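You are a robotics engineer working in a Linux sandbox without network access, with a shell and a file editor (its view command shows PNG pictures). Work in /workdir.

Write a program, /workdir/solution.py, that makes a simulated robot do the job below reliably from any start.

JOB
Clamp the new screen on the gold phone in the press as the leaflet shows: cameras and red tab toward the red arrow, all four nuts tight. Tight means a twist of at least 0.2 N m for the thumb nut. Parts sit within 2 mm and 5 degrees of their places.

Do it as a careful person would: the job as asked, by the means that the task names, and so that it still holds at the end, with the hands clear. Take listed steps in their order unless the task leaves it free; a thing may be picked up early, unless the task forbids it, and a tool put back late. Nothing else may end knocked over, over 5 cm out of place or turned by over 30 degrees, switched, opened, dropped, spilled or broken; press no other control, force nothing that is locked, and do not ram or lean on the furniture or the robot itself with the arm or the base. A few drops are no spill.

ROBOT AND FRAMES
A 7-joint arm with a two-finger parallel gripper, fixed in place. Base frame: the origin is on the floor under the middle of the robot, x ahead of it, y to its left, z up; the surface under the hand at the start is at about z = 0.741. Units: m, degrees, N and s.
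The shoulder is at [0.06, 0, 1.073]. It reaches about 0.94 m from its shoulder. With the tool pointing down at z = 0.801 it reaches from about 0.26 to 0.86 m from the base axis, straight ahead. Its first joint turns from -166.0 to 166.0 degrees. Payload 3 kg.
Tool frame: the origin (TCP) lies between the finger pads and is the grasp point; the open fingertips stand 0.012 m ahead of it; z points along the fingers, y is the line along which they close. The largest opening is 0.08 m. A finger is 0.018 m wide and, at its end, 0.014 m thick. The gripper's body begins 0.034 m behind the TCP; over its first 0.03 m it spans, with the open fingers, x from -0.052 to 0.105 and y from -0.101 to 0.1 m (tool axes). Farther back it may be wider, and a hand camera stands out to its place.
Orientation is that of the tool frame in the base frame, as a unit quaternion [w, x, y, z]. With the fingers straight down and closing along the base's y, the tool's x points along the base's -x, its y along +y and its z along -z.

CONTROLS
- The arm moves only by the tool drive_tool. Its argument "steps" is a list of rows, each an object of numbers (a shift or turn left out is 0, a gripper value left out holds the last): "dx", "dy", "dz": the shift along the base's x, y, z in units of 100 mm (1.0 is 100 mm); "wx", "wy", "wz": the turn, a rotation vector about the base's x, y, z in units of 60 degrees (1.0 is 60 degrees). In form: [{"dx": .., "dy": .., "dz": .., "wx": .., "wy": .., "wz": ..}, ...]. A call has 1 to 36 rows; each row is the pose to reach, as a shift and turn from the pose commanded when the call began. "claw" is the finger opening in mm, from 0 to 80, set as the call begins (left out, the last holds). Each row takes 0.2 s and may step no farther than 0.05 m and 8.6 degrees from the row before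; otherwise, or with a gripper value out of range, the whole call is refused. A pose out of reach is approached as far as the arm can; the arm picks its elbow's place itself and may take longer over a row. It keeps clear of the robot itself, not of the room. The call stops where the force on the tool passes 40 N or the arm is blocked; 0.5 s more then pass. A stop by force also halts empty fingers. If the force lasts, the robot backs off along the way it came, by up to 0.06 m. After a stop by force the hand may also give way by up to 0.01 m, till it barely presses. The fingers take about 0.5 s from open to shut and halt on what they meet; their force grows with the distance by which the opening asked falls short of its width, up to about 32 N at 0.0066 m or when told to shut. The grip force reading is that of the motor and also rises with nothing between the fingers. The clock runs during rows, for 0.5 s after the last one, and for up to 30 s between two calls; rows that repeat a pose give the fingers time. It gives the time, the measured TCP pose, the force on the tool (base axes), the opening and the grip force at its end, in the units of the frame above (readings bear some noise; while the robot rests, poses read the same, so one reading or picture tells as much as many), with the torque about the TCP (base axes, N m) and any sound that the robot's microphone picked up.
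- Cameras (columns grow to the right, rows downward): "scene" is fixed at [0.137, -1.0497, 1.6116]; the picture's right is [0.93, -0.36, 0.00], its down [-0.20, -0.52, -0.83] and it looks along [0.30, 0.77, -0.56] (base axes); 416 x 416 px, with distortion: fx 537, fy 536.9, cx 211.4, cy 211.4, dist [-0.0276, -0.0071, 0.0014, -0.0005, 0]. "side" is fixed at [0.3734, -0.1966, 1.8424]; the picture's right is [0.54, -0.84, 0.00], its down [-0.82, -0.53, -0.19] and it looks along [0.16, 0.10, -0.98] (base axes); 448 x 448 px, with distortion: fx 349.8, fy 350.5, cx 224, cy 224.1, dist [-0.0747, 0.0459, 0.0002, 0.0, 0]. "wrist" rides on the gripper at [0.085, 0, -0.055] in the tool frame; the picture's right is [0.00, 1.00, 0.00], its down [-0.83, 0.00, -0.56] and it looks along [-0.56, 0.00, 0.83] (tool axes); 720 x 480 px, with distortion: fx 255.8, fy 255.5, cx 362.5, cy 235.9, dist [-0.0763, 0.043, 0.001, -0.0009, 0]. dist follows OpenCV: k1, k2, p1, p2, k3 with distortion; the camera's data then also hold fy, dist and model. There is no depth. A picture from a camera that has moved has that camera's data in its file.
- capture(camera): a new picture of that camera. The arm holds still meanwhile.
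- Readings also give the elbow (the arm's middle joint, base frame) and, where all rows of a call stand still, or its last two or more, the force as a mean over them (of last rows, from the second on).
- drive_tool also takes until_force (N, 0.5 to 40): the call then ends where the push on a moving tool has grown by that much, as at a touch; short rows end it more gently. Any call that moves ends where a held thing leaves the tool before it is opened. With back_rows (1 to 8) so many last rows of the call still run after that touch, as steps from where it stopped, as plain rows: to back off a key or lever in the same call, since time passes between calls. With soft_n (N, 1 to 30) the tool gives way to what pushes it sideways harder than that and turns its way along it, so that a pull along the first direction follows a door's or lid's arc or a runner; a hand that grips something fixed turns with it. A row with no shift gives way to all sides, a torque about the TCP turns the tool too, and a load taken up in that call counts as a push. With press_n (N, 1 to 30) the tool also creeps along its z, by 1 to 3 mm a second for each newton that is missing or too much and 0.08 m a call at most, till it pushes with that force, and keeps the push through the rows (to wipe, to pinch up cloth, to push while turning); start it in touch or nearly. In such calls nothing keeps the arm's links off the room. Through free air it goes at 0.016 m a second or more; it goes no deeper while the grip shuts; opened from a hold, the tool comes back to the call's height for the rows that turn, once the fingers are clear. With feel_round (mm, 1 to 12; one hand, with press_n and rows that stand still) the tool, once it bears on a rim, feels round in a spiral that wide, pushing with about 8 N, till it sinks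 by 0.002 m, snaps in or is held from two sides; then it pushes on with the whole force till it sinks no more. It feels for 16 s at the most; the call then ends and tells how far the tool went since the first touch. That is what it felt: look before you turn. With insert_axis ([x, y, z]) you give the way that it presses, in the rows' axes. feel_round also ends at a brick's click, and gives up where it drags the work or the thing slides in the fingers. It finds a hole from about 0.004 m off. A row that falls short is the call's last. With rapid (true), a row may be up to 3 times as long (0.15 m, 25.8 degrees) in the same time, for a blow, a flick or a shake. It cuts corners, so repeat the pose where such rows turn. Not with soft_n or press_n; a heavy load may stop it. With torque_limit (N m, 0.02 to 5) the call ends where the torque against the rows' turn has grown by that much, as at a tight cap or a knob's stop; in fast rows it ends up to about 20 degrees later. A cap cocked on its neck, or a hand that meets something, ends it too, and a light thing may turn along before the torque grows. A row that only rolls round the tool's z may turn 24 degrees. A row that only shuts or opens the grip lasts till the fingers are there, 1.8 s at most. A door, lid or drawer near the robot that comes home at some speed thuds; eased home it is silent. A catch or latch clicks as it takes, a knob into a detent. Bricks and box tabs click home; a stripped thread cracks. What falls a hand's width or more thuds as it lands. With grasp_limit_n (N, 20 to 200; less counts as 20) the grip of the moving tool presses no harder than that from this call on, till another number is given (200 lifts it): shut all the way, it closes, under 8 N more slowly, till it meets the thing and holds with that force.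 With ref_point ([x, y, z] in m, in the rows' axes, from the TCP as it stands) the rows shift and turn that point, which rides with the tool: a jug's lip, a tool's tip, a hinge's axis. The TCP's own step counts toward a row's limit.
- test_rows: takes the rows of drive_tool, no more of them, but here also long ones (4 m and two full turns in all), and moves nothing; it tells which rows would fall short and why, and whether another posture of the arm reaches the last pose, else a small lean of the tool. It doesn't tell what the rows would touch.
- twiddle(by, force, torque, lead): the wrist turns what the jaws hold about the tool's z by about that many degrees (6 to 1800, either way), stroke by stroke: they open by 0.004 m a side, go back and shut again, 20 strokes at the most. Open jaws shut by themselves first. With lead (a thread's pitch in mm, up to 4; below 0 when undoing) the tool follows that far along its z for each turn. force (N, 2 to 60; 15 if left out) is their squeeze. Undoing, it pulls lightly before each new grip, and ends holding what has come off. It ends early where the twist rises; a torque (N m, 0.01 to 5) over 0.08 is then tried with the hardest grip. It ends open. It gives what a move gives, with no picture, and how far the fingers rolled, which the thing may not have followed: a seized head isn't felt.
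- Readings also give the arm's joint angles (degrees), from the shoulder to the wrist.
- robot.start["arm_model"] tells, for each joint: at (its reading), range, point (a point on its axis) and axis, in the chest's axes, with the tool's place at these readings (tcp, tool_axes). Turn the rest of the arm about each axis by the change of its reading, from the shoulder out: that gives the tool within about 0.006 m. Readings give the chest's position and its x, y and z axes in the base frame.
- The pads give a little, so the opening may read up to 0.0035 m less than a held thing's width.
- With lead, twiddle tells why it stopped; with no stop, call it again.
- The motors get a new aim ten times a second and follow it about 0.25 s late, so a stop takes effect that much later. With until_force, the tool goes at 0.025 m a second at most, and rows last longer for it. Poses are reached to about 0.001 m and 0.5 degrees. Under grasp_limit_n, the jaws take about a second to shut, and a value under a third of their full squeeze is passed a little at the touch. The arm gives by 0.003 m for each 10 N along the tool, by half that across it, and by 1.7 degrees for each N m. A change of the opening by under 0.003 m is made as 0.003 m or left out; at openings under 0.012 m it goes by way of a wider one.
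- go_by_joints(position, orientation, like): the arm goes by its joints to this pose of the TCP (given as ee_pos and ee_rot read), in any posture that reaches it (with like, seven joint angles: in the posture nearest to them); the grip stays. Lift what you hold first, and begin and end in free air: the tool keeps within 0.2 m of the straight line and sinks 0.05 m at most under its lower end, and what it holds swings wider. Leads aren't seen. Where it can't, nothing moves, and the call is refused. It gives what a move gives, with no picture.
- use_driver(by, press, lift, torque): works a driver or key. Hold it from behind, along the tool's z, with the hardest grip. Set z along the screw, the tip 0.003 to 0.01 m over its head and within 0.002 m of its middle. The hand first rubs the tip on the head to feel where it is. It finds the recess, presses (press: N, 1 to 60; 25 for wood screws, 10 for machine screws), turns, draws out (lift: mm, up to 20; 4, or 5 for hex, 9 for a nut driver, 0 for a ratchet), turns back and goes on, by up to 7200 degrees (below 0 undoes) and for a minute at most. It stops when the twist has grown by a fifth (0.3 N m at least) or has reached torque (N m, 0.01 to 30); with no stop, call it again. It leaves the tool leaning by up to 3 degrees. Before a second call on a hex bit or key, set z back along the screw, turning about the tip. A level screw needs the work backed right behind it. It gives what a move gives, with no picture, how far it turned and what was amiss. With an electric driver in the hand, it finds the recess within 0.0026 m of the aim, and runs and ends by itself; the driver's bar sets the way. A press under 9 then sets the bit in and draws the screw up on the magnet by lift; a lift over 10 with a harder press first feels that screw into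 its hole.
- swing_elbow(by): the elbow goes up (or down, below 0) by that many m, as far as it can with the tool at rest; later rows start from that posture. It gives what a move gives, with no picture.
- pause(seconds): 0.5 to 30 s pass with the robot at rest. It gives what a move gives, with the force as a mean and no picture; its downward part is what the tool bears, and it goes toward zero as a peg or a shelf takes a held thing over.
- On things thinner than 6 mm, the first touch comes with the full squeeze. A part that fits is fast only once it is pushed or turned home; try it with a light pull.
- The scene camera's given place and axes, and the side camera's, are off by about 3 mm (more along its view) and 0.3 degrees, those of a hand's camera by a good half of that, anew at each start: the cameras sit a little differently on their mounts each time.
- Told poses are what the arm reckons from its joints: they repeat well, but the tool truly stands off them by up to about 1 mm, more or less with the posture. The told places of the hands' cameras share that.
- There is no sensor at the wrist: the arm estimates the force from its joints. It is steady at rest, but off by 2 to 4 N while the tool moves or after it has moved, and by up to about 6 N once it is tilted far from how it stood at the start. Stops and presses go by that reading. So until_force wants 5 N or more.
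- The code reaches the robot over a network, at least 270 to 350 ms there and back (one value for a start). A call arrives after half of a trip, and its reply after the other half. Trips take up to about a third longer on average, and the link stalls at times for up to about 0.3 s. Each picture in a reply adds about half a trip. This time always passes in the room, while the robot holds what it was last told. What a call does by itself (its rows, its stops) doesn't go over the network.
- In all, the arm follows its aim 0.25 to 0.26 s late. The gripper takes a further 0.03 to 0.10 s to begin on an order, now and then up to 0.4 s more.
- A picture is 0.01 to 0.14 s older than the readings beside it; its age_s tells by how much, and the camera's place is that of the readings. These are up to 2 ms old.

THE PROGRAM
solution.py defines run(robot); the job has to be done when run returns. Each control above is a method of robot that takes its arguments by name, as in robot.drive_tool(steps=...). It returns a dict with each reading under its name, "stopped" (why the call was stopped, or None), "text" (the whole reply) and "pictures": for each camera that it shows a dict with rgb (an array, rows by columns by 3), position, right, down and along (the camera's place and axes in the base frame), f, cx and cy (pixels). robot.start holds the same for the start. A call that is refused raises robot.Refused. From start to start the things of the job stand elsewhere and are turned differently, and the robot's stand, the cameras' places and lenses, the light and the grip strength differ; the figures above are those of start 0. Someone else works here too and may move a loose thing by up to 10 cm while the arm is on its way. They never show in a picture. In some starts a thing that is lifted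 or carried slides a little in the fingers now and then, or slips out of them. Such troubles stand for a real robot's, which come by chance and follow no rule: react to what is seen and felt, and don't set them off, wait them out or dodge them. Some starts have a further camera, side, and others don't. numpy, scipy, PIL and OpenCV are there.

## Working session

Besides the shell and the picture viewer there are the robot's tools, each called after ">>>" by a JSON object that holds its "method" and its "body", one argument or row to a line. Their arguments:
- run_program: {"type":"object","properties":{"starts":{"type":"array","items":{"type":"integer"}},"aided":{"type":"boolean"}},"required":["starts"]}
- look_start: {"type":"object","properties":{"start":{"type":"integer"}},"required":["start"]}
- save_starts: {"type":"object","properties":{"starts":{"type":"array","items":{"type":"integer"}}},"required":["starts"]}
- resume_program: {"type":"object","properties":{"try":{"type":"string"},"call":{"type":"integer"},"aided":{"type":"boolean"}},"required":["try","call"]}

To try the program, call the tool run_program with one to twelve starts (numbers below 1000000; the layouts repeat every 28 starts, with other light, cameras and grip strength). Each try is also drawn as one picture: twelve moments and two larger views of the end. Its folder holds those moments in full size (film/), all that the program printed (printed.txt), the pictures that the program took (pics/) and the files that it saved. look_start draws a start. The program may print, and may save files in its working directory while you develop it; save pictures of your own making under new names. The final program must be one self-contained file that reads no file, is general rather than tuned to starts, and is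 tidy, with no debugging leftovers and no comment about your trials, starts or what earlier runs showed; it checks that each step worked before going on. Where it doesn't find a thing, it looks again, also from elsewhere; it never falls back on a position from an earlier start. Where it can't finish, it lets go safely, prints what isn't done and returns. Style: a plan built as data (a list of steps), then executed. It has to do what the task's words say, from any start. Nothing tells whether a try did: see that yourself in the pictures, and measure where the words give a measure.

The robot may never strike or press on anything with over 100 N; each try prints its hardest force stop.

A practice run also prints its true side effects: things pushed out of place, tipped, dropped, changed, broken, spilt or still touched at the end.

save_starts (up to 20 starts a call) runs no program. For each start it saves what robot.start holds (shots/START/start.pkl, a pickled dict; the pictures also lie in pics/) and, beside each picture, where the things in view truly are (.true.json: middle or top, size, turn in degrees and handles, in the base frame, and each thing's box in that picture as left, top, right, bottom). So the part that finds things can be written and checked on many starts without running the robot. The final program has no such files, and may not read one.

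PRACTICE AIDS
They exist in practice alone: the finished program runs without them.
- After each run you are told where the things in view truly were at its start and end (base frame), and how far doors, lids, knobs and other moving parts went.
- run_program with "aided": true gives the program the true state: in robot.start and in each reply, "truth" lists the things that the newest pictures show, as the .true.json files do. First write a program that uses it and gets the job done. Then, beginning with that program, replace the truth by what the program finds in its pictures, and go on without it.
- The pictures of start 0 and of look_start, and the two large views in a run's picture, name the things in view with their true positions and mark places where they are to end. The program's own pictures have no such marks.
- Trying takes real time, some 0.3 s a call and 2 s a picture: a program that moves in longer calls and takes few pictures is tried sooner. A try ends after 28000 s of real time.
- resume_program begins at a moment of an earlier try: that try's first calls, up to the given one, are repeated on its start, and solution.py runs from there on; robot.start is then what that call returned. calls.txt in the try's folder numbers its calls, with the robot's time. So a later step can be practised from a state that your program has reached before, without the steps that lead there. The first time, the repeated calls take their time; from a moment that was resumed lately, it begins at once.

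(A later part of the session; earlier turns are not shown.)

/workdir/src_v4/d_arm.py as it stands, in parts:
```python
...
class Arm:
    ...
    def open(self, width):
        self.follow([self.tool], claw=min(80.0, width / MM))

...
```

>>> {"method": "run_program", "body": {
  "starts": [163,140,141,142,144,146,147,149,151,153]
}}

```text
start 163: the program ran to its end; ended at 1638 s after 817 calls; force stops 0; side effects: none; picture: runs/033_start163/film.png
truly, at the start (base frame, m): press base middle [0.732, 0.036, 0.78], turned -62.0 degrees; phone mould middle [0.79, 0.388, 0.755], turned -4.0 degrees; opened gold phone middle [0.574, 0.253, 0.76], turned -92.0 degrees; new screen middle [0.751, 0.245, 0.757], turned -94.0 degrees; pressure pad middle [0.599, -0.229, 0.747], turned -66.0 degrees; pressure plate middle [0.744, -0.17, 0.755], turned 87.0 degrees; rubber buffer middle [0.453, 0.158, 0.748], turned 59.0 degrees; rubber buffer middle [0.589, 0.096, 0.75], turned -135.0 degrees; rubber buffer middle [0.499, 0.048, 0.748], turned -52.0 degrees; rubber buffer middle [0.587, -0.079, 0.75], turned -40.0 degrees; thumb nut middle [0.412, -0.148, 0.747], turned 38.0 degrees; thumb nut middle [0.686, -0.281, 0.749], turned 122.0 degrees; thumb nut middle [0.501, 0.004, 0.747], turned -13.0 degrees; thumb nut middle [0.489, -0.083, 0.747], turned -47.0 degrees
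truly, at the end (base frame, m): press base middle [0.726, 0.036, 0.78], turned -63.0 degrees; phone mould middle [0.726, 0.036, 0.77], turned 117.0 degrees; opened gold phone middle [0.726, 0.036, 0.77], turned -63.0 degrees; new screen middle [0.726, 0.036, 0.776], turned -63.0 degrees; pressure pad middle [0.726, 0.037, 0.782], turned 116.0 degrees; pressure plate middle [0.726, 0.036, 0.8], turned 117.0 degrees; rubber buffer middle [0.791, 0.007, 0.803], turned 44.0 degrees; rubber buffer middle [0.712, -0.034, 0.803], turned -111.0 degrees; rubber buffer middle [0.741, 0.106, 0.803], turned -61.0 degrees; rubber buffer middle [0.661, 0.066, 0.803], turned -16.0 degrees; thumb nut middle [0.791, 0.006, 0.819], turned 81.0 degrees; thumb nut middle [0.66, 0.065, 0.819], turned -130.0 degrees; thumb nut middle [0.741, 0.106, 0.819], turned 29.0 degrees; thumb nut middle [0.711, -0.035, 0.819], turned 0.0 degrees; leaflet middle [0.942, 0.065, 0.873], turned -90.0 degrees; screen rest middle [0.751, 0.245, 0.749], turned -94.0 degrees
The screen is clamped on the phone, and all four nuts are tight. | last: == #815 t1634 cpu132 take the hand away 0000000001001101111111111111 grip 37.0

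start 140: the program ran to its end; ended at 1658 s after 815 calls; force stops 0; side effects: none; picture: runs/033_start140/film.png
truly, at the start (base frame, m): press base middle [0.742, -0.015, 0.78], turned -93.0 degrees; phone mould middle [0.752, 0.265, 0.755], turned -93.0 degrees; opened gold phone middle [0.552, 0.262, 0.76], turned -71.0 degrees; new screen middle [0.666, 0.225, 0.757], turned -93.0 degrees; pressure pad middle [0.56, -0.051, 0.747], turned -69.0 degrees; pressure plate middle [0.725, -0.201, 0.755], turned 1.0 degrees; rubber buffer middle [0.634, -0.031, 0.75], turned 86.0 degrees; rubber buffer middle [0.619, 0.05, 0.75], turned -163.0 degrees; rubber buffer middle [0.52, -0.269, 0.75], turned 167.0 degrees; rubber buffer middle [0.397, -0.224, 0.748], turned -139.0 degrees; thumb nut middle [0.573, 0.08, 0.749], turned 130.0 degrees; thumb nut middle [0.767, -0.353, 0.749], turned -104.0 degrees; thumb nut middle [0.564, -0.169, 0.749], turned 6.0 degrees; thumb nut middle [0.581, -0.305, 0.749], turned -137.0 degrees
truly, at the end (base frame, m): press base middle [0.741, -0.016, 0.78], turned -93.0 degrees; phone mould middle [0.741, -0.016, 0.77], turned -93.0 degrees; opened gold phone middle [0.742, -0.017, 0.77], turned -93.0 degrees; new screen middle [0.741, -0.016, 0.776], turned -93.0 degrees; pressure pad middle [0.742, -0.017, 0.782], turned -93.0 degrees; pressure plate middle [0.741, -0.016, 0.8], turned 88.0 degrees; rubber buffer middle [0.789, 0.037, 0.803], turned 120.0 degrees; rubber buffer middle [0.694, -0.07, 0.803], turned -127.0 degrees; rubber buffer middle [0.784, -0.074, 0.803], turned 179.0 degrees; rubber buffer middle [0.699, 0.041, 0.803], turned -101.0 degrees; thumb nut middle [0.789,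 0.038, 0.819], turned 176.0 degrees; thumb nut middle [0.693, -0.07, 0.819], turned -18.0 degrees; thumb nut middle [0.783, -0.074, 0.819], turned 108.0 degrees; thumb nut middle [0.699, 0.042, 0.819], turned 159.0 degrees; leaflet middle [0.94, 0.091, 0.873], turned -90.0 degrees; screen rest middle [0.666, 0.225, 0.749], turned -93.0 degrees
Trouble with the step 'screw a nut onto post 2': the thread does not take the nut.
The screen is clamped on the phone, and all four nuts are tight. | last: == #813 t1655 cpu80 take the hand away 1000110011011111111111101111 grip 29.7

start 141: the program ran to its end; ended at 1589 s after 781 calls; force stops 0; side effects: none; picture: runs/033_start141/film.png
truly, at the start (base frame, m): press base middle [0.66, 0.084, 0.78], turned -82.0 degrees; phone mould middle [0.734, 0.387, 0.755], turned 84.0 degrees; opened gold phone middle [0.462, 0.23, 0.76], turned -59.0 degrees; new screen middle [0.633, 0.346, 0.757], turned -78.0 degrees; pressure pad middle [0.528, -0.124, 0.747], turned -62.0 degrees; pressure plate middle [0.711, -0.141, 0.755], turned -96.0 degrees; rubber buffer middle [0.487, 0.088, 0.75], turned 161.0 degrees; rubber buffer middle [0.537, 0.059, 0.75], turned 76.0 degrees; rubber buffer middle [0.579, 0.219, 0.75], turned 98.0 degrees; rubber buffer middle [0.491, -0.03, 0.75], turned 94.0 degrees; thumb nut middle [0.371, 0.067, 0.747], turned -37.0 degrees; thumb nut middle [0.464, 0.04, 0.749], turned -32.0 degrees; thumb nut middle [0.517, -0.251, 0.749], turned -176.0 degrees; thumb nut middle [0.383, -0.006, 0.747], turned -51.0 degrees; phone rest middle [0.462, 0.231, 0.749], turned -58.0 degrees
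truly, at the end (base frame, m): press base middle [0.659, 0.083, 0.78], turned -81.0 degrees; phone mould middle [0.66, 0.083, 0.77], turned 99.0 degrees; opened gold phone middle [0.66, 0.083, 0.77], turned -81.0 degrees; new screen middle [0.66, 0.083, 0.776], turned -81.0 degrees; pressure pad middle [0.66, 0.083, 0.782], turned -81.0 degrees; pressure plate middle [0.66, 0.084, 0.8], turned -81.0 degrees; rubber buffer middle [0.713, 0.035, 0.803], turned 145.0 degrees; rubber buffer middle [0.623, 0.021, 0.803], turned 110.0 degrees; rubber buffer middle [0.695, 0.145, 0.803], turned 71.0 degrees; rubber buffer middle [0.606, 0.132, 0.803], turned 126.0 degrees; thumb nut middle [0.606, 0.132, 0.819], turned 24.0 degrees; thumb nut middle [0.623, 0.021, 0.819], turned 45.0 degrees; thumb nut middle [0.695, 0.145, 0.819], turned -96.0 degrees; thumb nut middle [0.712, 0.035, 0.819], turned -7.0 degrees; leaflet middle [0.895, 0.107, 0.873], turned -89.0 degrees; phone rest middle [0.462, 0.231, 0.749], turned -58.0 degrees
Trouble with the step 'screw a nut onto post 4': the arm was stopped (stopped in row 3: the held thing left the tool; the commanded pose is now the me
The screen is clamped on the phone, and all four nuts are tight. | last: == #779 t1586 cpu98 take the hand away 000011001110111111111111 grip 27.0

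start 142: the program ran to its end; ended at 1801 s after 879 calls; force stops 0; side effects: none; picture: runs/033_start142/film.png
truly, at the start (base frame, m): press base middle [0.753, 0.027, 0.78], turned -88.0 degrees; phone mould middle [0.807, 0.244, 0.755], turned -76.0 degrees; opened gold phone middle [0.597, 0.239, 0.76], turned -54.0 degrees; new screen middle [0.713, 0.243, 0.757], turned -90.0 degrees; pressure pad middle [0.51, -0.284, 0.745], turned -75.0 degrees; pressure plate middle [0.773, -0.331, 0.755], turned -165.0 degrees; rubber buffer middle [0.556, 0.073, 0.748], turned 36.0 degrees; rubber buffer middle [0.614, -0.068, 0.75], turned 128.0 degrees; rubber buffer middle [0.707, -0.216, 0.75], turned 102.0 degrees; rubber buffer middle [0.708, -0.15, 0.75], turned -5.0 degrees; thumb nut middle [0.649, -0.314, 0.749], turned -155.0 degrees; thumb nut middle [0.802, -0.176, 0.749], turned 52.0 degrees; thumb nut middle [0.628, 0.012, 0.749], turned 175.0 degrees; thumb nut middle [0.563, -0.024, 0.749], turned 77.0 degrees; phone rest middle [0.597, 0.239, 0.749], turned -54.0 degrees
truly, at the end (base frame, m): press base middle [0.751, 0.027, 0.78], turned -87.0 degrees; phone mould middle [0.752, 0.027, 0.77], turned -87.0 degrees; opened gold phone middle [0.752, 0.026, 0.77], turned -87.0 degrees; new screen middle [0.752, 0.027, 0.776], turned -87.0 degrees; pressure pad middle [0.752, 0.026, 0.782], turned 93.0 degrees; pressure plate middle [0.751, 0.027, 0.8], turned -87.0 degrees; rubber buffer middle [0.703, 0.081, 0.803], turned 38.0 degrees; rubber buffer middle [0.793, 0.086, 0.803], turned 145.0 degrees; rubber buffer middle [0.799, -0.026, 0.804], turned 109.0 degrees; rubber buffer middle [0.709, -0.031,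 0.803], turned 16.0 degrees; thumb nut middle [0.709, -0.032, 0.819], turned 179.0 degrees; thumb nut middle [0.799, -0.027, 0.819], turned -109.0 degrees; thumb nut middle [0.793, 0.085, 0.819], turned -112.0 degrees; thumb nut middle [0.703, 0.08, 0.819], turned 58.0 degrees; leaflet middle [0.995, 0.01, 0.873], turned -91.0 degrees; screen rest middle [0.713, 0.243, 0.749], turned -90.0 degrees
Trouble with the step 'lay the pad on the screen': the pad is not where it was.
Trouble with the step 'screw a nut onto post 1': the arm was stopped (stopped in row 4: the held thing left the tool; the commanded pose is now the me
Tipped nut [653.1, -273.0, 756.4] y-162.7 t178.8 last -46
The screen is clamped on the phone, and all four nuts are tight. | last: == #877 t1797 cpu135 take the hand away 0100011001111111111101111111 grip 23.8

start 144: the program ran to its end; ended at 1709 s after 825 calls; force stops 0; side effects: none; picture: runs/033_start144/film.png
truly, at the start (base frame, m): press base middle [0.694, 0.161, 0.78], turned 102.0 degrees; phone mould middle [0.767, 0.405, 0.755], turned 72.0 degrees; opened gold phone middle [0.482, 0.348, 0.758], turned -73.0 degrees; new screen middle [0.622, 0.408, 0.757], turned -65.0 degrees; pressure pad middle [0.483, -0.179, 0.746], turned -62.0 degrees; pressure plate middle [0.74, -0.037, 0.755], turned -81.0 degrees; rubber buffer middle [0.566, 0.205, 0.75], turned 10.0 degrees; rubber buffer middle [0.533, 0.12, 0.75], turned 145.0 degrees; rubber buffer middle [0.444, -0.047, 0.748], turned 103.0 degrees; rubber buffer middle [0.582, 0.098, 0.75], turned -48.0 degrees; thumb nut middle [0.742, -0.149, 0.749], turned 18.0 degrees; thumb nut middle [0.364, -0.037, 0.747], turned 11.0 degrees; thumb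 nut middle [0.574, 0.0, 0.749], turned 60.0 degrees; thumb nut middle [0.471, 0.034, 0.747], turned -31.0 degrees; screen rest middle [0.622, 0.408, 0.749], turned -65.0 degrees
truly, at the end (base frame, m): press base middle [0.693, 0.16, 0.78], turned 102.0 degrees; phone mould middle [0.693, 0.16, 0.77], turned 102.0 degrees; opened gold phone middle [0.693, 0.16, 0.77], turned 102.0 degrees; new screen middle [0.693, 0.16, 0.776], turned 102.0 degrees; pressure pad middle [0.693, 0.16, 0.782], turned 102.0 degrees; pressure plate middle [0.692, 0.16, 0.8], turned -78.0 degrees; rubber buffer middle [0.725, 0.224, 0.803], turned -75.0 degrees; rubber buffer middle [0.748, 0.115, 0.803], turned 174.0 degrees; rubber buffer middle [0.637, 0.206, 0.803], turned 131.0 degrees; rubber buffer middle [0.66, 0.096, 0.803], turned -28.0 degrees; thumb nut middle [0.637, 0.205, 0.819], turned 71.0 degrees; thumb nut middle [0.725, 0.224, 0.819], turned 122.0 degrees; thumb nut middle [0.749, 0.115, 0.819], turned -168.0 degrees; thumb nut middle [0.661, 0.096, 0.819], turned 3.0 degrees; leaflet middle [0.935, 0.163, 0.873], turned -90.0 degrees; screen rest middle [0.622, 0.408, 0.749], turned -65.0 degrees
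Trouble with the step 'lay the pad on the screen': the pad is not in the fingers.
Trouble with the step 'screw a nut onto post 2': the thread does not take the nut.
Trouble with the step 'screw a nut onto post 2': the thread does not take the nut.
The screen is clamped on the phone, and all four nuts are tight. | last: == #823 t1706 cpu111 take the hand away 01000101111111111111 grip 23.8

start 146: the program ran to its end; ended at 1649 s after 815 calls; force stops 0; side effects: none; picture: runs/033_start146/film.png
truly, at the start (base frame, m): press base middle [0.588, 0.566, 0.78], turned -46.0 degrees; phone mould middle [0.442, 0.707, 0.755], turned 135.0 degrees; opened gold phone middle [0.283, 0.595, 0.76], turned -42.0 degrees; new screen middle [0.31, 0.686, 0.757], turned -39.0 degrees; pressure pad middle [0.552, 0.326, 0.747], turned -45.0 degrees; pressure plate middle [0.73, 0.402, 0.755], turned -39.0 degrees; rubber buffer middle [0.503, 0.481, 0.75], turned 30.0 degrees; rubber buffer middle [0.301, 0.489, 0.748], turned -96.0 degrees; rubber buffer middle [0.365, 0.548, 0.75], turned -57.0 degrees; rubber buffer middle [0.224, 0.526, 0.748], turned 22.0 degrees; thumb nut middle [0.34, 0.383, 0.747], turned 74.0 degrees; thumb nut middle [0.439, 0.56, 0.749], turned 130.0 degrees; thumb nut middle [0.597, 0.181, 0.747], turned -147.0 degrees; thumb nut middle [0.5, 0.287, 0.747], turned 168.0 degrees
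truly, at the end (base frame, m): press base middle [0.561, 0.537, 0.78], turned -47.0 degrees; phone mould middle [0.561, 0.537, 0.77], turned 133.0 degrees; opened gold phone middle [0.561, 0.537, 0.771], turned -47.0 degrees; new screen middle [0.561, 0.537, 0.776], turned -47.0 degrees; pressure pad middle [0.561, 0.537, 0.782], turned -47.0 degrees; pressure plate middle [0.56, 0.537, 0.8], turned -48.0 degrees; rubber buffer middle [0.565, 0.465, 0.803], turned 39.0 degrees; rubber buffer middle [0.489, 0.548, 0.804], turned -111.0 degrees; rubber buffer middle [0.555, 0.608, 0.803], turned -106.0 degrees; rubber buffer middle [0.631, 0.526, 0.803], turned 9.0 degrees; thumb nut middle [0.556, 0.608, 0.819], turned 104.0 degrees; thumb nut middle [0.565, 0.465, 0.819], turned -177.0 degrees; thumb nut middle [0.632, 0.526, 0.819], turned -120.0 degrees; thumb nut middle [0.49, 0.547, 0.819], turned 0.0 degrees; leaflet middle [0.661, 0.748, 0.873], turned -46.0 degrees; phone rest middle [0.283, 0.595, 0.749], turned -42.0 degrees
Trouble with the step 'screw a nut onto post 1': the nut is not in the fingers.
The screen is clamped on the phone, and all four nuts are tight. | last: == #813 t1645 cpu126 take the hand away 00100101111111111111 grip 26.8

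start 147: the program ran to its end; ended at 1611 s after 783 calls; force stops 0; side effects: none; picture: runs/033_start147/film.png
truly, at the start (base frame, m): press base middle [0.69, 0.224, 0.78], turned 149.0 degrees; phone mould middle [0.757, 0.435, 0.755], turned -99.0 degrees; opened gold phone middle [0.468, 0.392, 0.758], turned -60.0 degrees; new screen middle [0.613, 0.421, 0.757], turned -92.0 degrees; pressure pad middle [0.63, -0.013, 0.747], turned -72.0 degrees; pressure plate middle [0.763, -0.005, 0.755], turned -90.0 degrees; rubber buffer middle [0.533, 0.118, 0.75], turned 127.0 degrees; rubber buffer middle [0.733, 0.095, 0.75], turned -101.0 degrees; rubber buffer middle [0.584, 0.082, 0.75], turned -130.0 degrees; rubber buffer middle [0.496, -0.043, 0.748], turned 126.0 degrees; thumb nut middle [0.434, 0.249, 0.747], turned -11.0 degrees; thumb nut middle [0.728, -0.133, 0.749], turned -172.0 degrees; thumb nut middle [0.533, -0.154, 0.749], turned 83.0 degrees; thumb nut middle [0.453, 0.168, 0.747], turned -171.0 degrees; green phone middle [0.61, -0.385, 0.81], turned -90.0 degrees
truly, at the end (base frame, m): press base middle [0.69, 0.224, 0.78], turned 149.0 degrees; phone mould middle [0.689, 0.224, 0.77], turned -31.0 degrees; opened gold phone middle [0.689, 0.224, 0.771], turned 149.0 degrees; new screen middle [0.689, 0.224, 0.776], turned 148.0 degrees; pressure pad middle [0.689, 0.224, 0.782], turned -31.0 degrees; pressure plate middle [0.69, 0.224, 0.8], turned -31.0 degrees; rubber buffer middle [0.761, 0.233, 0.803], turned 128.0 degrees; rubber buffer middle [0.665, 0.292, 0.803], turned -106.0 degrees; rubber buffer middle [0.714, 0.156, 0.803], turned -113.0 degrees; rubber buffer middle [0.619, 0.214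, 0.803], turned 144.0 degrees; thumb nut middle [0.618, 0.215, 0.819], turned 9.0 degrees; thumb nut middle [0.714, 0.156, 0.819], turned 172.0 degrees; thumb nut middle [0.665, 0.291, 0.819], turned -92.0 degrees; thumb nut middle [0.761, 0.233, 0.819], turned -103.0 degrees; screen rest middle [0.613, 0.421, 0.749], turned -92.0 degrees; phone rest middle [0.468, 0.392, 0.747], turned -60.0 degrees
Trouble with the step 'put a buffer on post 2': the buffer is not where it was.
Trouble with the step 'screw a nut onto post 3': the nut is not on its post.
The screen is clamped on the phone, and all four nuts are tight. | last: == #781 t1607 cpu123 take the hand away 010000111011111111111111 grip 31.7

start 149: the program ran to its end; ended at 1473 s after 731 calls; force stops 0; side effects: none; picture: runs/033_start149/film.png
truly, at the start (base frame, m): press base middle [0.689, -0.058, 0.78], turned 0.0 degrees; phone mould middle [0.757, 0.267, 0.755], turned -77.0 degrees; opened gold phone middle [0.488, 0.167, 0.759], turned -70.0 degrees; new screen middle [0.619, 0.128, 0.757], turned -88.0 degrees; pressure pad middle [0.62, -0.194, 0.747], turned 15.0 degrees; pressure plate middle [0.815, -0.334, 0.755], turned -155.0 degrees; rubber buffer middle [0.785, 0.076, 0.75], turned 160.0 degrees; rubber buffer middle [0.481, 0.068, 0.748], turned -133.0 degrees; rubber buffer middle [0.717, 0.091, 0.75], turned -82.0 degrees; rubber buffer middle [0.388, -0.211, 0.748], turned -151.0 degrees; thumb nut middle [0.767, -0.198, 0.749], turned 120.0 degrees; thumb nut middle [0.575, -0.28, 0.749], turned 9.0 degrees; thumb nut middle [0.56, -0.036, 0.749], turned 95.0 degrees; thumb nut middle [0.493, -0.135, 0.747], turned -88.0 degrees; phone rest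 middle [0.488, 0.167, 0.748], turned -70.0 degrees; screen rest middle [0.619, 0.128, 0.749], turned -88.0 degrees
truly, at the end (base frame, m): press base middle [0.687, -0.06, 0.78], turned -1.0 degrees; phone mould middle [0.687, -0.06, 0.77], turned 179.0 degrees; opened gold phone middle [0.688, -0.06, 0.77], turned -1.0 degrees; new screen middle [0.688, -0.059, 0.776], turned -1.0 degrees; pressure pad middle [0.688, -0.06, 0.782], turned -1.0 degrees; pressure plate middle [0.688, -0.06, 0.8], turned 179.0 degrees; rubber buffer middle [0.742, -0.105, 0.803], turned 175.0 degrees; rubber buffer middle [0.631, -0.104, 0.803], turned -155.0 degrees; rubber buffer middle [0.632, -0.014, 0.803], turned -98.0 degrees; rubber buffer middle [0.744, -0.015, 0.803], turned -122.0 degrees; thumb nut middle [0.743, -0.105, 0.819], turned -112.0 degrees; thumb nut middle [0.744, -0.015, 0.819], turned 85.0 degrees; thumb nut middle [0.632, -0.014, 0.819], turned 179.0 degrees; thumb nut middle [0.631, -0.104, 0.819], turned -18.0 degrees; leaflet middle [0.936, 0.005, 0.873], turned -91.0 degrees; screen rest middle [0.619, 0.128, 0.749], turned -88.0 degrees
Trouble with the step 'screw a nut onto post 3': the thread does not take the nut.
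The screen is clamped on the phone, and all four nuts are tight. | last: == #729 t1470 cpu77 take the hand away 00000100111111111111 grip 25.7

start 151: the program ran to its end; ended at 1658 s after 835 calls; force stops 0; side effects: none; picture: runs/033_start151/film.png
truly, at the start (base frame, m): press base middle [0.535, 0.589, 0.78], turned -43.0 degrees; phone mould middle [0.342, 0.779, 0.755], turned 133.0 degrees; opened gold phone middle [0.215, 0.592, 0.76], turned -54.0 degrees; new screen middle [0.32, 0.633, 0.757], turned -33.0 degrees; pressure pad middle [0.462, 0.37, 0.747], turned 98.0 degrees; pressure plate middle [0.798, 0.447, 0.755], turned 48.0 degrees; rubber buffer middle [0.44, 0.71, 0.75], turned 2.0 degrees; rubber buffer middle [0.285, 0.504, 0.748], turned 81.0 degrees; rubber buffer middle [0.471, 0.503, 0.75], turned -104.0 degrees; rubber buffer middle [0.596, 0.255, 0.75], turned -88.0 degrees; thumb nut middle [0.62, 0.453, 0.749], turned -77.0 degrees; thumb nut middle [0.37, 0.492, 0.749], turned 151.0 degrees; thumb nut middle [0.408, 0.451, 0.749], turned -134.0 degrees; thumb nut middle [0.676, 0.503, 0.749], turned -9.0 degrees
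truly, at the end (base frame, m): press base middle [0.522, 0.562, 0.78], turned -42.0 degrees; phone mould middle [0.523, 0.562, 0.77], turned 138.0 degrees; opened gold phone middle [0.523, 0.561, 0.771], turned -42.0 degrees; new screen middle [0.522, 0.562, 0.776], turned -42.0 degrees; pressure pad middle [0.523, 0.561, 0.782], turned 138.0 degrees; pressure plate middle [0.522, 0.561, 0.8], turned 138.0 degrees; rubber buffer middle [0.511, 0.632, 0.803], turned -114.0 degrees; rubber buffer middle [0.594, 0.557, 0.804], turned 55.0 degrees; rubber buffer middle [0.534, 0.491, 0.803], turned 18.0 degrees; rubber buffer middle [0.451, 0.565, 0.803], turned -66.0 degrees; thumb nut middle [0.594, 0.558, 0.819], turned 105.0 degrees; thumb nut middle [0.45, 0.566, 0.819], turned 102.0 degrees; thumb nut middle [0.511, 0.632, 0.819], turned 24.0 degrees; thumb nut middle [0.534, 0.491, 0.819], turned 81.0 degrees; leaflet middle [0.655, 0.747, 0.873], turned -45.0 degrees; screen rest middle [0.32, 0.633, 0.749], turned -33.0 degrees
The screen is clamped on the phone, and all four nuts are tight. | last: == #833 t1654 cpu108 take the hand away 000001110111111111111111 grip 42.0

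start 153: the program ran to its end; ended at 1400 s after 723 calls; force stops 0; side effects: none; picture: runs/033_start153/film.png
truly, at the start (base frame, m): press base middle [0.691, 0.085, 0.78], turned 173.0 degrees; phone mould middle [0.743, 0.267, 0.755], turned -89.0 degrees; opened gold phone middle [0.562, 0.284, 0.76], turned -94.0 degrees; new screen middle [0.662, 0.262, 0.757], turned -89.0 degrees; pressure pad middle [0.582, -0.243, 0.747], turned 105.0 degrees; pressure plate middle [0.756, -0.265, 0.755], turned 78.0 degrees; rubber buffer middle [0.445, 0.147, 0.748], turned -119.0 degrees; rubber buffer middle [0.751, -0.051, 0.75], turned -97.0 degrees; rubber buffer middle [0.575, 0.186, 0.75], turned -27.0 degrees; rubber buffer middle [0.463, 0.014, 0.748], turned -11.0 degrees; thumb nut middle [0.475, 0.102, 0.747], turned -170.0 degrees; thumb nut middle [0.661, -0.095, 0.749], turned 8.0 degrees; thumb nut middle [0.592, -0.043, 0.749], turned -37.0 degrees; thumb nut middle [0.594, -0.107, 0.749], turned 25.0 degrees; screen rest middle [0.662, 0.262, 0.749], turned -89.0 degrees
truly, at the end (base frame, m): press base middle [0.69, 0.084, 0.78], turned 173.0 degrees; phone mould middle [0.69, 0.084, 0.77], turned 173.0 degrees; opened gold phone middle [0.69, 0.084, 0.77], turned 174.0 degrees; new screen middle [0.69, 0.084, 0.776], turned 173.0 degrees; pressure pad middle [0.69, 0.084, 0.782], turned -6.0 degrees; pressure plate middle [0.69, 0.084, 0.8], turned -7.0 degrees; rubber buffer middle [0.75, 0.122, 0.803], turned -147.0 degrees; rubber buffer middle [0.64, 0.135, 0.803], turned -125.0 degrees; rubber buffer middle [0.74, 0.033, 0.803], turned -69.0 degrees; rubber buffer middle [0.629, 0.046, 0.803],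 turned -8.0 degrees; thumb nut middle [0.751, 0.122, 0.819], turned -110.0 degrees; thumb nut middle [0.629, 0.046, 0.819], turned 40.0 degrees; thumb nut middle [0.74, 0.033, 0.819], turned 8.0 degrees; thumb nut middle [0.639, 0.135, 0.819], turned 108.0 degrees; screen rest middle [0.662, 0.262, 0.749], turned -89.0 degrees; phone rest middle [0.562, 0.284, 0.749], turned -94.0 degrees
Trouble with the step 'screw a nut onto post 2': the thread does not take the nut.
The screen is clamped on the phone, and all four nuts are tight. | last: == #721 t1397 cpu91 take the hand away 01001100111111111111 grip 32.8
```

View /workdir/runs/033_start147/film.png

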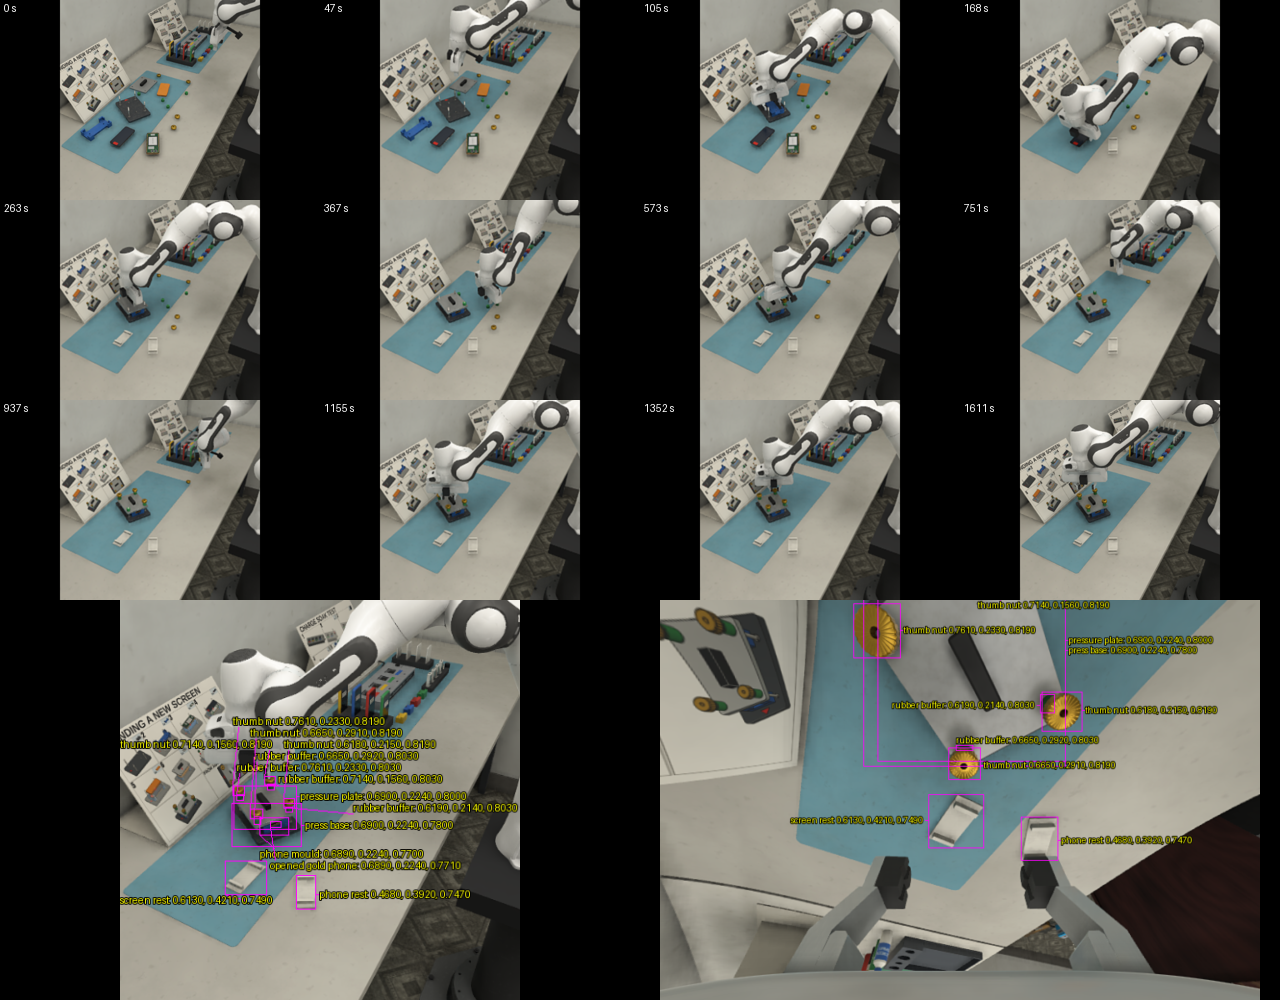

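```bash
cd /workdir; cp -r src src_v5; for r in 140 144 149 153; do echo "--- $r"; grep -B7 "thread does not" runs/033_start$r/debug.txt | cut -c1-130; done; echo; grep -B22 -A3 "not on its post" runs/033_start147/debug.txt | cut -c1-150
```

```text
--- 140
      #293 p73 measure_held 1.00 n52 d[0.5, 0.0, 0.0] r[0.0, -0.6, 0.0]
      #293 p73 measure_base 0.87 n325 d[0.5, -0.4, 0.2] r[-0.1, -0.0, -0.4]
      #295 p74 measure_held 1.00 n52 d[-0.7, 0.0, 0.5] r[-0.0, 0.2, 0.0]
      #295 p74 measure_held 1.00 n51 d[0.0, 0.0, 0.0] r[-0.0, -0.2, 0.0]
      #295 p74 measure_base 0.89 n323 d[-0.1, 0.1, 0.3] r[-0.1, 0.0, 0.0]
      #297 drive_tool t561 z832.2 F[-1.4, -0.3, 1.2] op25.4 | stopped in row 6: the force on the tool changed by as much as was as
      offset 0.5 over 0.3 turn 0.2
Trouble with the step 'screw a nut onto post 2': the thread does not take the nut.
--- 144
      #334 p85 measure_held 0.98 n52 d[0.6, -0.0, 0.0] r[0.0, -1.1, 0.0]
      #334 p85 measure_base 0.98 n202 d[-0.1, -0.1, 0.2] r[-0.1, 0.1, 0.1]
      #336 p86 measure_held 0.98 n52 d[-1.1, 0.1, 0.8] r[-0.0, -0.1, -0.0]
      #336 p86 measure_held 0.98 n51 d[0.1, 0.0, 0.0] r[-0.0, -0.6, 0.0]
      #336 p86 measure_base 0.98 n198 d[-0.1, -0.2, 0.3] r[-0.1, 0.1, -0.0]
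      #338 drive_tool t646 z830.2 F[-0.3, -0.1, 0.6] op25.4 | stopped in row 8: the force on the tool changed by as much as was as
      offset 1.6 over -1.3 turn 0.2
Trouble with the step 'screw a nut onto post 2': the thread does not take the nut.
--
      #380 p97 measure_held 1.00 n52 d[0.7, -0.0, 0.0] r[0.0, -0.6, -0.0]
      #380 p97 measure_base 0.98 n201 d[-0.2, 0.0, 0.2] r[-0.1, 0.1, 0.1]
      #382 p98 measure_held 1.00 n52 d[0.1, -0.1, 0.0] r[-0.0, -0.4, -0.0]
      #382 p98 measure_held 1.00 n52 d[0.0, -0.0, 0.0] r[0.0, -0.3, -0.0]
      #382 p98 measure_base 0.99 n213 d[-0.5, -0.0, 0.3] r[-0.1, 0.1, -0.0]
      #384 drive_tool t737 z833.7 F[-0.3, 2.0, 1.3] op26.2 | stopped in row 6: the force on the tool changed by as much as was ask
      offset 1.1 over 1.1 turn 0.4
Trouble with the step 'screw a nut onto post 2': the thread does not take the nut.
--- 149
      #351 p80 measure_held 1.00 n52 d[1.5, -0.1, 0.0] r[0.0, -0.6, 0.0]
      #351 p80 measure_base 0.90 n218 d[-0.0, -0.7, 0.2] r[0.0, 0.0, 0.2]
      #353 p81 measure_held 1.00 n52 d[-1.0, -0.1, 0.7] r[-0.0, 0.1, 0.0]
      #353 p81 measure_held 1.00 n52 d[0.0, -0.0, 0.0] r[0.0, -0.4, 0.0]
      #353 p81 measure_base 0.90 n225 d[-0.1, -0.0, 0.2] r[0.0, 0.0, 0.0]
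      #355 drive_tool t696 z831.8 F[-0.7, 0.4, 2.3] op25.4 | stopped in row 6: the force on the tool changed by as much as was ask
      offset 0.6 over 0.8 turn 0.4
Trouble with the step 'screw a nut onto post 3': the thread does not take the nut.
--- 153
      #293 p73 measure_held 1.00 n52 d[0.7, -0.0, 0.0] r[0.0, -0.3, 0.0]
      #293 p73 measure_base 0.87 n316 d[-0.3, 0.6, 0.8] r[-0.2, -0.2, -0.3]
      #295 p74 measure_held 1.00 n52 d[-0.9, 0.0, 0.6] r[0.1, 0.3, 0.0]
      #295 p74 measure_held 1.00 n52 d[-0.0, 0.0, 0.0] r[0.0, -0.1, 0.0]
      #295 p74 measure_base 0.90 n315 d[0.3, 0.0, 0.7] r[-0.2, -0.2, 0.0]
      #297 drive_tool t547 z832.8 F[-0.3, 0.9, 0.7] op25.3 | stopped in row 6: the force on the tool changed by as much as was ask
      offset 0.3 over 0.5 turn 0.3
Trouble with the step 'screw a nut onto post 2': the thread does not take the nut.

      #331 drive_tool t650 z832.6 F[1.5, 0.2, 1.3] op26.1 | stopped in row 4: the force on the tool changed by as much as was asked; th 
      #338 p87 measure_nut 1.00 n84 d[-0.3, -0.3, -0.2] r[0.0, -0.0, -0.0]
      offset 0.4 over -0.2 turn 0.0
    nut 1 74.8 []
      #360 p88 measure_nut 1.00 n84 d[-0.5, -0.1, 0.3] r[0.0, -0.0, 0.0]
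      offset 0.5 over 0.3 turn 0.0
    nut 1 71.1 []
== #360 t727 cpu85 screw a nut onto post 3
      #366 p90 measure 0.92 n155 d[-0.6, -0.6, 0.4] r[1.1, -0.6, 0.0]
    seen [728.6, -132.5, 741.8] y154.6 t0.0 []
    took nut cost 0.8 grip [0.0, 0.0, 15.5] tilt 0 twist 0 r 0.682 op 26.1
      #376 p91 measure_held 1.00 n52 d[1.1, 0.2, 0.2] r[-0.3, -0.4, 0.0]
      #376 p91 measure_held 1.00 n52 d[1.4, 0.1, 0.0] r[-0.0, -0.4, -0.0]
      #376 p91 measure_base 1.00 n194 d[0.1, -0.1, 0.4] r[-0.2, 0.0, -0.0]
      #378 p92 measure_held 1.00 n52 d[-0.3, 0.0, 0.2] r[-0.4, -0.1, 0.0]
      #378 p92 measure_held 1.00 n52 d[-0.0, 0.1, 0.0] r[-0.0, -0.2, 0.0]
      #378 p92 measure_base 0.99 n191 d[-0.1, -0.1, 0.4] r[-0.1, 0.0, 0.0]
      #380 drive_tool t766 z833.2 F[-1.4, -1.0, 0.4] op25.2 | stopped in row 7: the force on the tool changed by as much as was asked; th 
      offset 0.2 over 0.5 turn 0.2
      #383 drive_tool t776 z832.9 F[-0.5, -2.0, -0.5] op25.2 | stopped in row 6: the force on the tool changed by as much as was asked; th 
      #390 p93 measure_nut 0.98 n84 d[0.1, -2.0, 0.5] r[0.0, -0.0, 0.0]
      offset 2.0 over 0.5 turn 0.0
Trouble with the step 'screw a nut onto post 3': the nut is not on its post.
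      #396 p95 measure_base 0.79 n660 d[-0.1, 0.9, 0.5] r[-0.0, -0.2, -0.5]
    base [689.6, 223.7, 741.8] y148.7 t0.0 short -33.8
    missing nut 1 views 6 flat cpu94
```

```bash
cd /workdir && python3 - <<'E'
import glob,re,numpy as np
S=[];F=[]
for f in sorted(glob.glob('runs/029*/debug.txt')+glob.glob('runs/03[23]*/debug.txt')):
    L=open(f).read().split('\n'); step=''
    for i,l in enumerate(L):
        if l.startswith('=='): step=l
        if 'screw a nut' in step and l.startswith('      offset') and 'drive_tool' in L[i-1] and 'measure_base' in L[i-2]:
            o=[float(x) for x in l.split()[1::2]]; row=int(re.search(r'row (\d+)',L[i-1])[1]); z=float(re.search(r' z([\d.]+)',L[i-1])[1])
            nx=L[i+1]
            if 'thread does not' in nx: F.append((o,f[5:17]))
            elif 'drive_tool' in nx: S.append(o+[int(re.search(r'row (\d+)',nx)[1])])
            else: print('other',f[5:17],o,nx[:80])
S=np.array(S); print(len(S),len(F)); print(np.percentile(S,[5,25,50,75,95,100],axis=0).round(1)); print(*F,sep='\n')
E
```

```text
other 029_start113 [0.8, -0.0, 0.3]       #283 p76 measure_held 1.00 n52 d[-0.5, 0.1, 0.7] r[0.2, -0.8, -0.0]
other 029_start113 [0.7, 1.0, 0.3]       #341 p84 measure_held 1.00 n52 d[1.0, -0.1, -0.4] r[-0.2, 0.4, 0.0]
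other 029_start113 [0.7, 0.2, 0.4]       #402 p92 measure_held 0.98 n52 d[0.1, 0.1, 0.3] r[0.1, -0.5, -0.0]
other 029_start113 [0.3, -0.7, 0.2]       #460 p100 measure_held 0.96 n50 d[-0.1, -0.0, 1.1] r[0.0, -0.7, -0.0]
other 029_start114 [0.9, 1.9, 0.3]       #257 p72 measure_held 0.88 n46 d[3.7, 0.1, 1.3] r[-0.0, -5.5, -0.0]
other 029_start114 [0.9, 0.4, 0.3]       #262 p74 measure_held 0.94 n49 d[0.6, -0.0, 0.2] r[0.0, -0.4, 0.0]
other 029_start114 [0.9, 0.4, 0.3]       #336 p84 measure_held 0.98 n51 d[0.6, 0.0, 0.1] r[-0.1, -0.1, 0.0]
other 029_start114 [0.6, 0.2, 0.6]       #391 p92 measure_held 1.00 n53 d[-0.7, 0.1, 0.3] r[-0.1, -0.1, -0.0]
other 029_start114 [0.1, 0.4, 0.2]       #457 p101 measure_held 0.98 n51 d[-0.8, -0.1, 0.3] r[0.1, -0.3, -0.0]
other 029_start115 [0.2, -0.1, 0.1]       #266 p71 measure_held 0.98 n50 d[-0.2, 0.1, 0.5] r[0.4, -0.2, -0.0]
other 029_start115 [0.2, -0.1, 0.5]       #382 p99 measure_held 0.98 n51 d[0.2, 0.0, 0.6] r[0.0, -0.2, 0.0]
other 029_start115 [0.4, 0.4, 0.2]       #438 p107 measure_held 0.98 n51 d[0.0, 0.1, 0.0] r[0.0, 0.0, -0.0]
other 029_start115 [0.7, -0.0, 0.3]       #513 p119 measure_held 0.98 n51 d[-0.2, -0.0, 0.1] r[0.1, -0.0, -0.0]
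other 029_start116 [0.3, 0.6, 0.2]       #283 p79 measure_held 1.00 n52 d[-0.2, -0.1, -0.2] r[-0.1, -0.0, -0.0]
other 029_start116 [0.6, 0.8, 0.3]       #363 p95 measure_held 0.94 n48 d[-0.4, 0.0, -0.4] r[0.3, -0.4, 0.0]
other 029_start116 [0.5, 0.5, 0.3]       #452 p111 measure_held 0.98 n51 d[-0.7, -0.0, 0.1] r[0.0, -0.1, -0.0]
other 029_start117 [0.6, 0.0, 0.2]       #248 p71 measure_held 0.98 n51 d[-0.3, -0.0, 0.2] r[-0.1, -0.3, -0.0]
other 029_start117 [0.4, 0.0, 0.4]       #302 p79 measure_held 1.00 n52 d[-0.1, -0.0, 0.2] r[0.1, -0.0, -0.0]
other 029_start117 [0.6, 0.3, 0.2]       #360 p87 measure_held 0.98 n51 d[-0.3, 0.0, 0.2] r[-0.0, -0.7, -0.0]
other 029_start117 [1.7, 1.0, 0.3]       #414 p95 measure_held 0.98 n51 d[-1.3, 0.1, 1.0] r[-0.0, -0.7, -0.0]
other 029_start118 [0.5, 1.1, 0.1]       #328 p81 measure_held 1.00 n52 d[0.8, 0.0, -0.6] r[0.1, -1.0, -0.0]
other 029_start118 [0.5, 0.7, 0.1]       #385 p89 measure_held 1.00 n52 d[-0.2, 0.0, -0.1] r[0.1, -0.4, -0.0]
other 029_start118 [0.5, 0.1, 0.2]       #441 p97 measure_held 0.98 n51 d[-0.6, -0.0, 0.2] r[-0.0, -1.1, -0.0]
other 029_start118 [0.7, 1.8, 0.2]       #499 p105 measure_held 1.00 n52 d[1.0, -0.0, -0.2] r[0.5, 3.9, -0.0]
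other 029_start118 [0.1, 3.1, 0.2]       #505 p107 measure_held 1.00 n53 d[0.6, 0.0, -2.8] r[-0.1, -1.0, -0.0]
other 029_start118 [0.5, 0.5, 0.2]       #510 p109 measure_held 0.96 n51 d[-0.0, -0.1, 0.1] r[0.0, -0.8, -0.0]
other 029_start119 [0.4, 0.9, 0.2]       #247 p69 measure_held 1.00 n52 d[-1.2, 0.0, 0.8] r[0.0, 0.1, -0.0]
other 029_start119 [0.8, 0.2, 0.2]       #305 p77 measure_held 0.96 n51 d[-1.0, 0.1, 0.6] r[0.0, 0.3, 0.0]
other 029_start119 [0.4, 0.6, 0.1]       #360 p85 measure_held 0.92 n49 d[-0.3, 0.1, -0.1] r[-0.0, 0.2, 0.0]
other 029_start119 [0.4, 0.7, 0.2]       #417 p93 measure_held 0.98 n54 d[0.3, 0.1, 0.7] r[-0.5, 5.9, 0.0]
other 029_start120 [0.5, 0.4, 0.2]       #326 p95 measure_held 0.96 n51 d[-0.4, -0.0, -0.0] r[0.0, 0.9, -0.0]
other 029_start120 [0.3, -0.2, 0.2]       #380 p103 measure_held 0.88 n46 d[-0.2, 0.1, 0.7] r[0.1, 5.7, -0.0]
other 029_start120 [0.5, -0.2, 0.3]       #433 p111 measure_held 0.90 n47 d[0.3, 0.0, 0.6] r[0.0, 0.2, 0.0]
other 029_start120 [0.8, -0.1, 0.3]       #517 p129 measure_held 0.96 n51 d[-1.2, -0.0, 0.7] r[-0.0, 0.6, -0.0]
other 029_start125 [0.6, 0.6, 0.3]       #261 p71 measure_held 0.98 n51 d[0.2, -0.1, -0.3] r[-0.1, 0.0, -0.0]
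other 029_start125 [0.2, -0.2, 0.4]       #315 p79 measure_held 0.98 n51 d[-1.0, 0.0, 0.7] r[0.1, 0.2, 0.0]
other 029_start125 [0.6, -0.8, 0.3]       #371 p87 measure_held 1.00 n51 d[0.5, 0.0, 1.1] r[-0.1, -0.9, 0.0]
other 029_start125 [0.2, -0.1, 0.3]       #425 p95 measure_held 1.00 n52 d[-0.4, -0.0, 0.4] r[-0.1, 0.6, 0.0]
other 032_start130 [0.8, 2.0, 0.3]       #339 p91 measure_held 0.98 n51 d[0.6, 0.0, 0.3] r[0.3, -0.4, 0.0]
other 032_start136 [0.7, 2.2, 0.4]       #250 p69 measure_held 1.00 n53 d[1.0, -0.1, -0.8] r[-0.6, 6.3, 0.0]
77 6
[[ 0.2 -0.6  0.1  3. ]
 [ 0.3 -0.2  0.2  4. ]
 [ 0.5  0.2  0.2  5. ]
 [ 0.7  0.6  0.4  5. ]
 [ 1.1  1.   0.4  6. ]
 [ 1.3  1.5  0.5  6. ]]
([0.9, 0.7, 0.1], '032_start139')
([0.5, 0.3, 0.2], '033_start140')
([1.6, -1.3, 0.2], '033_start144')
([1.1, 1.1, 0.4], '033_start144')
([0.6, 0.8, 0.4], '033_start149')
([0.3, 0.5, 0.3], '033_start153')
```

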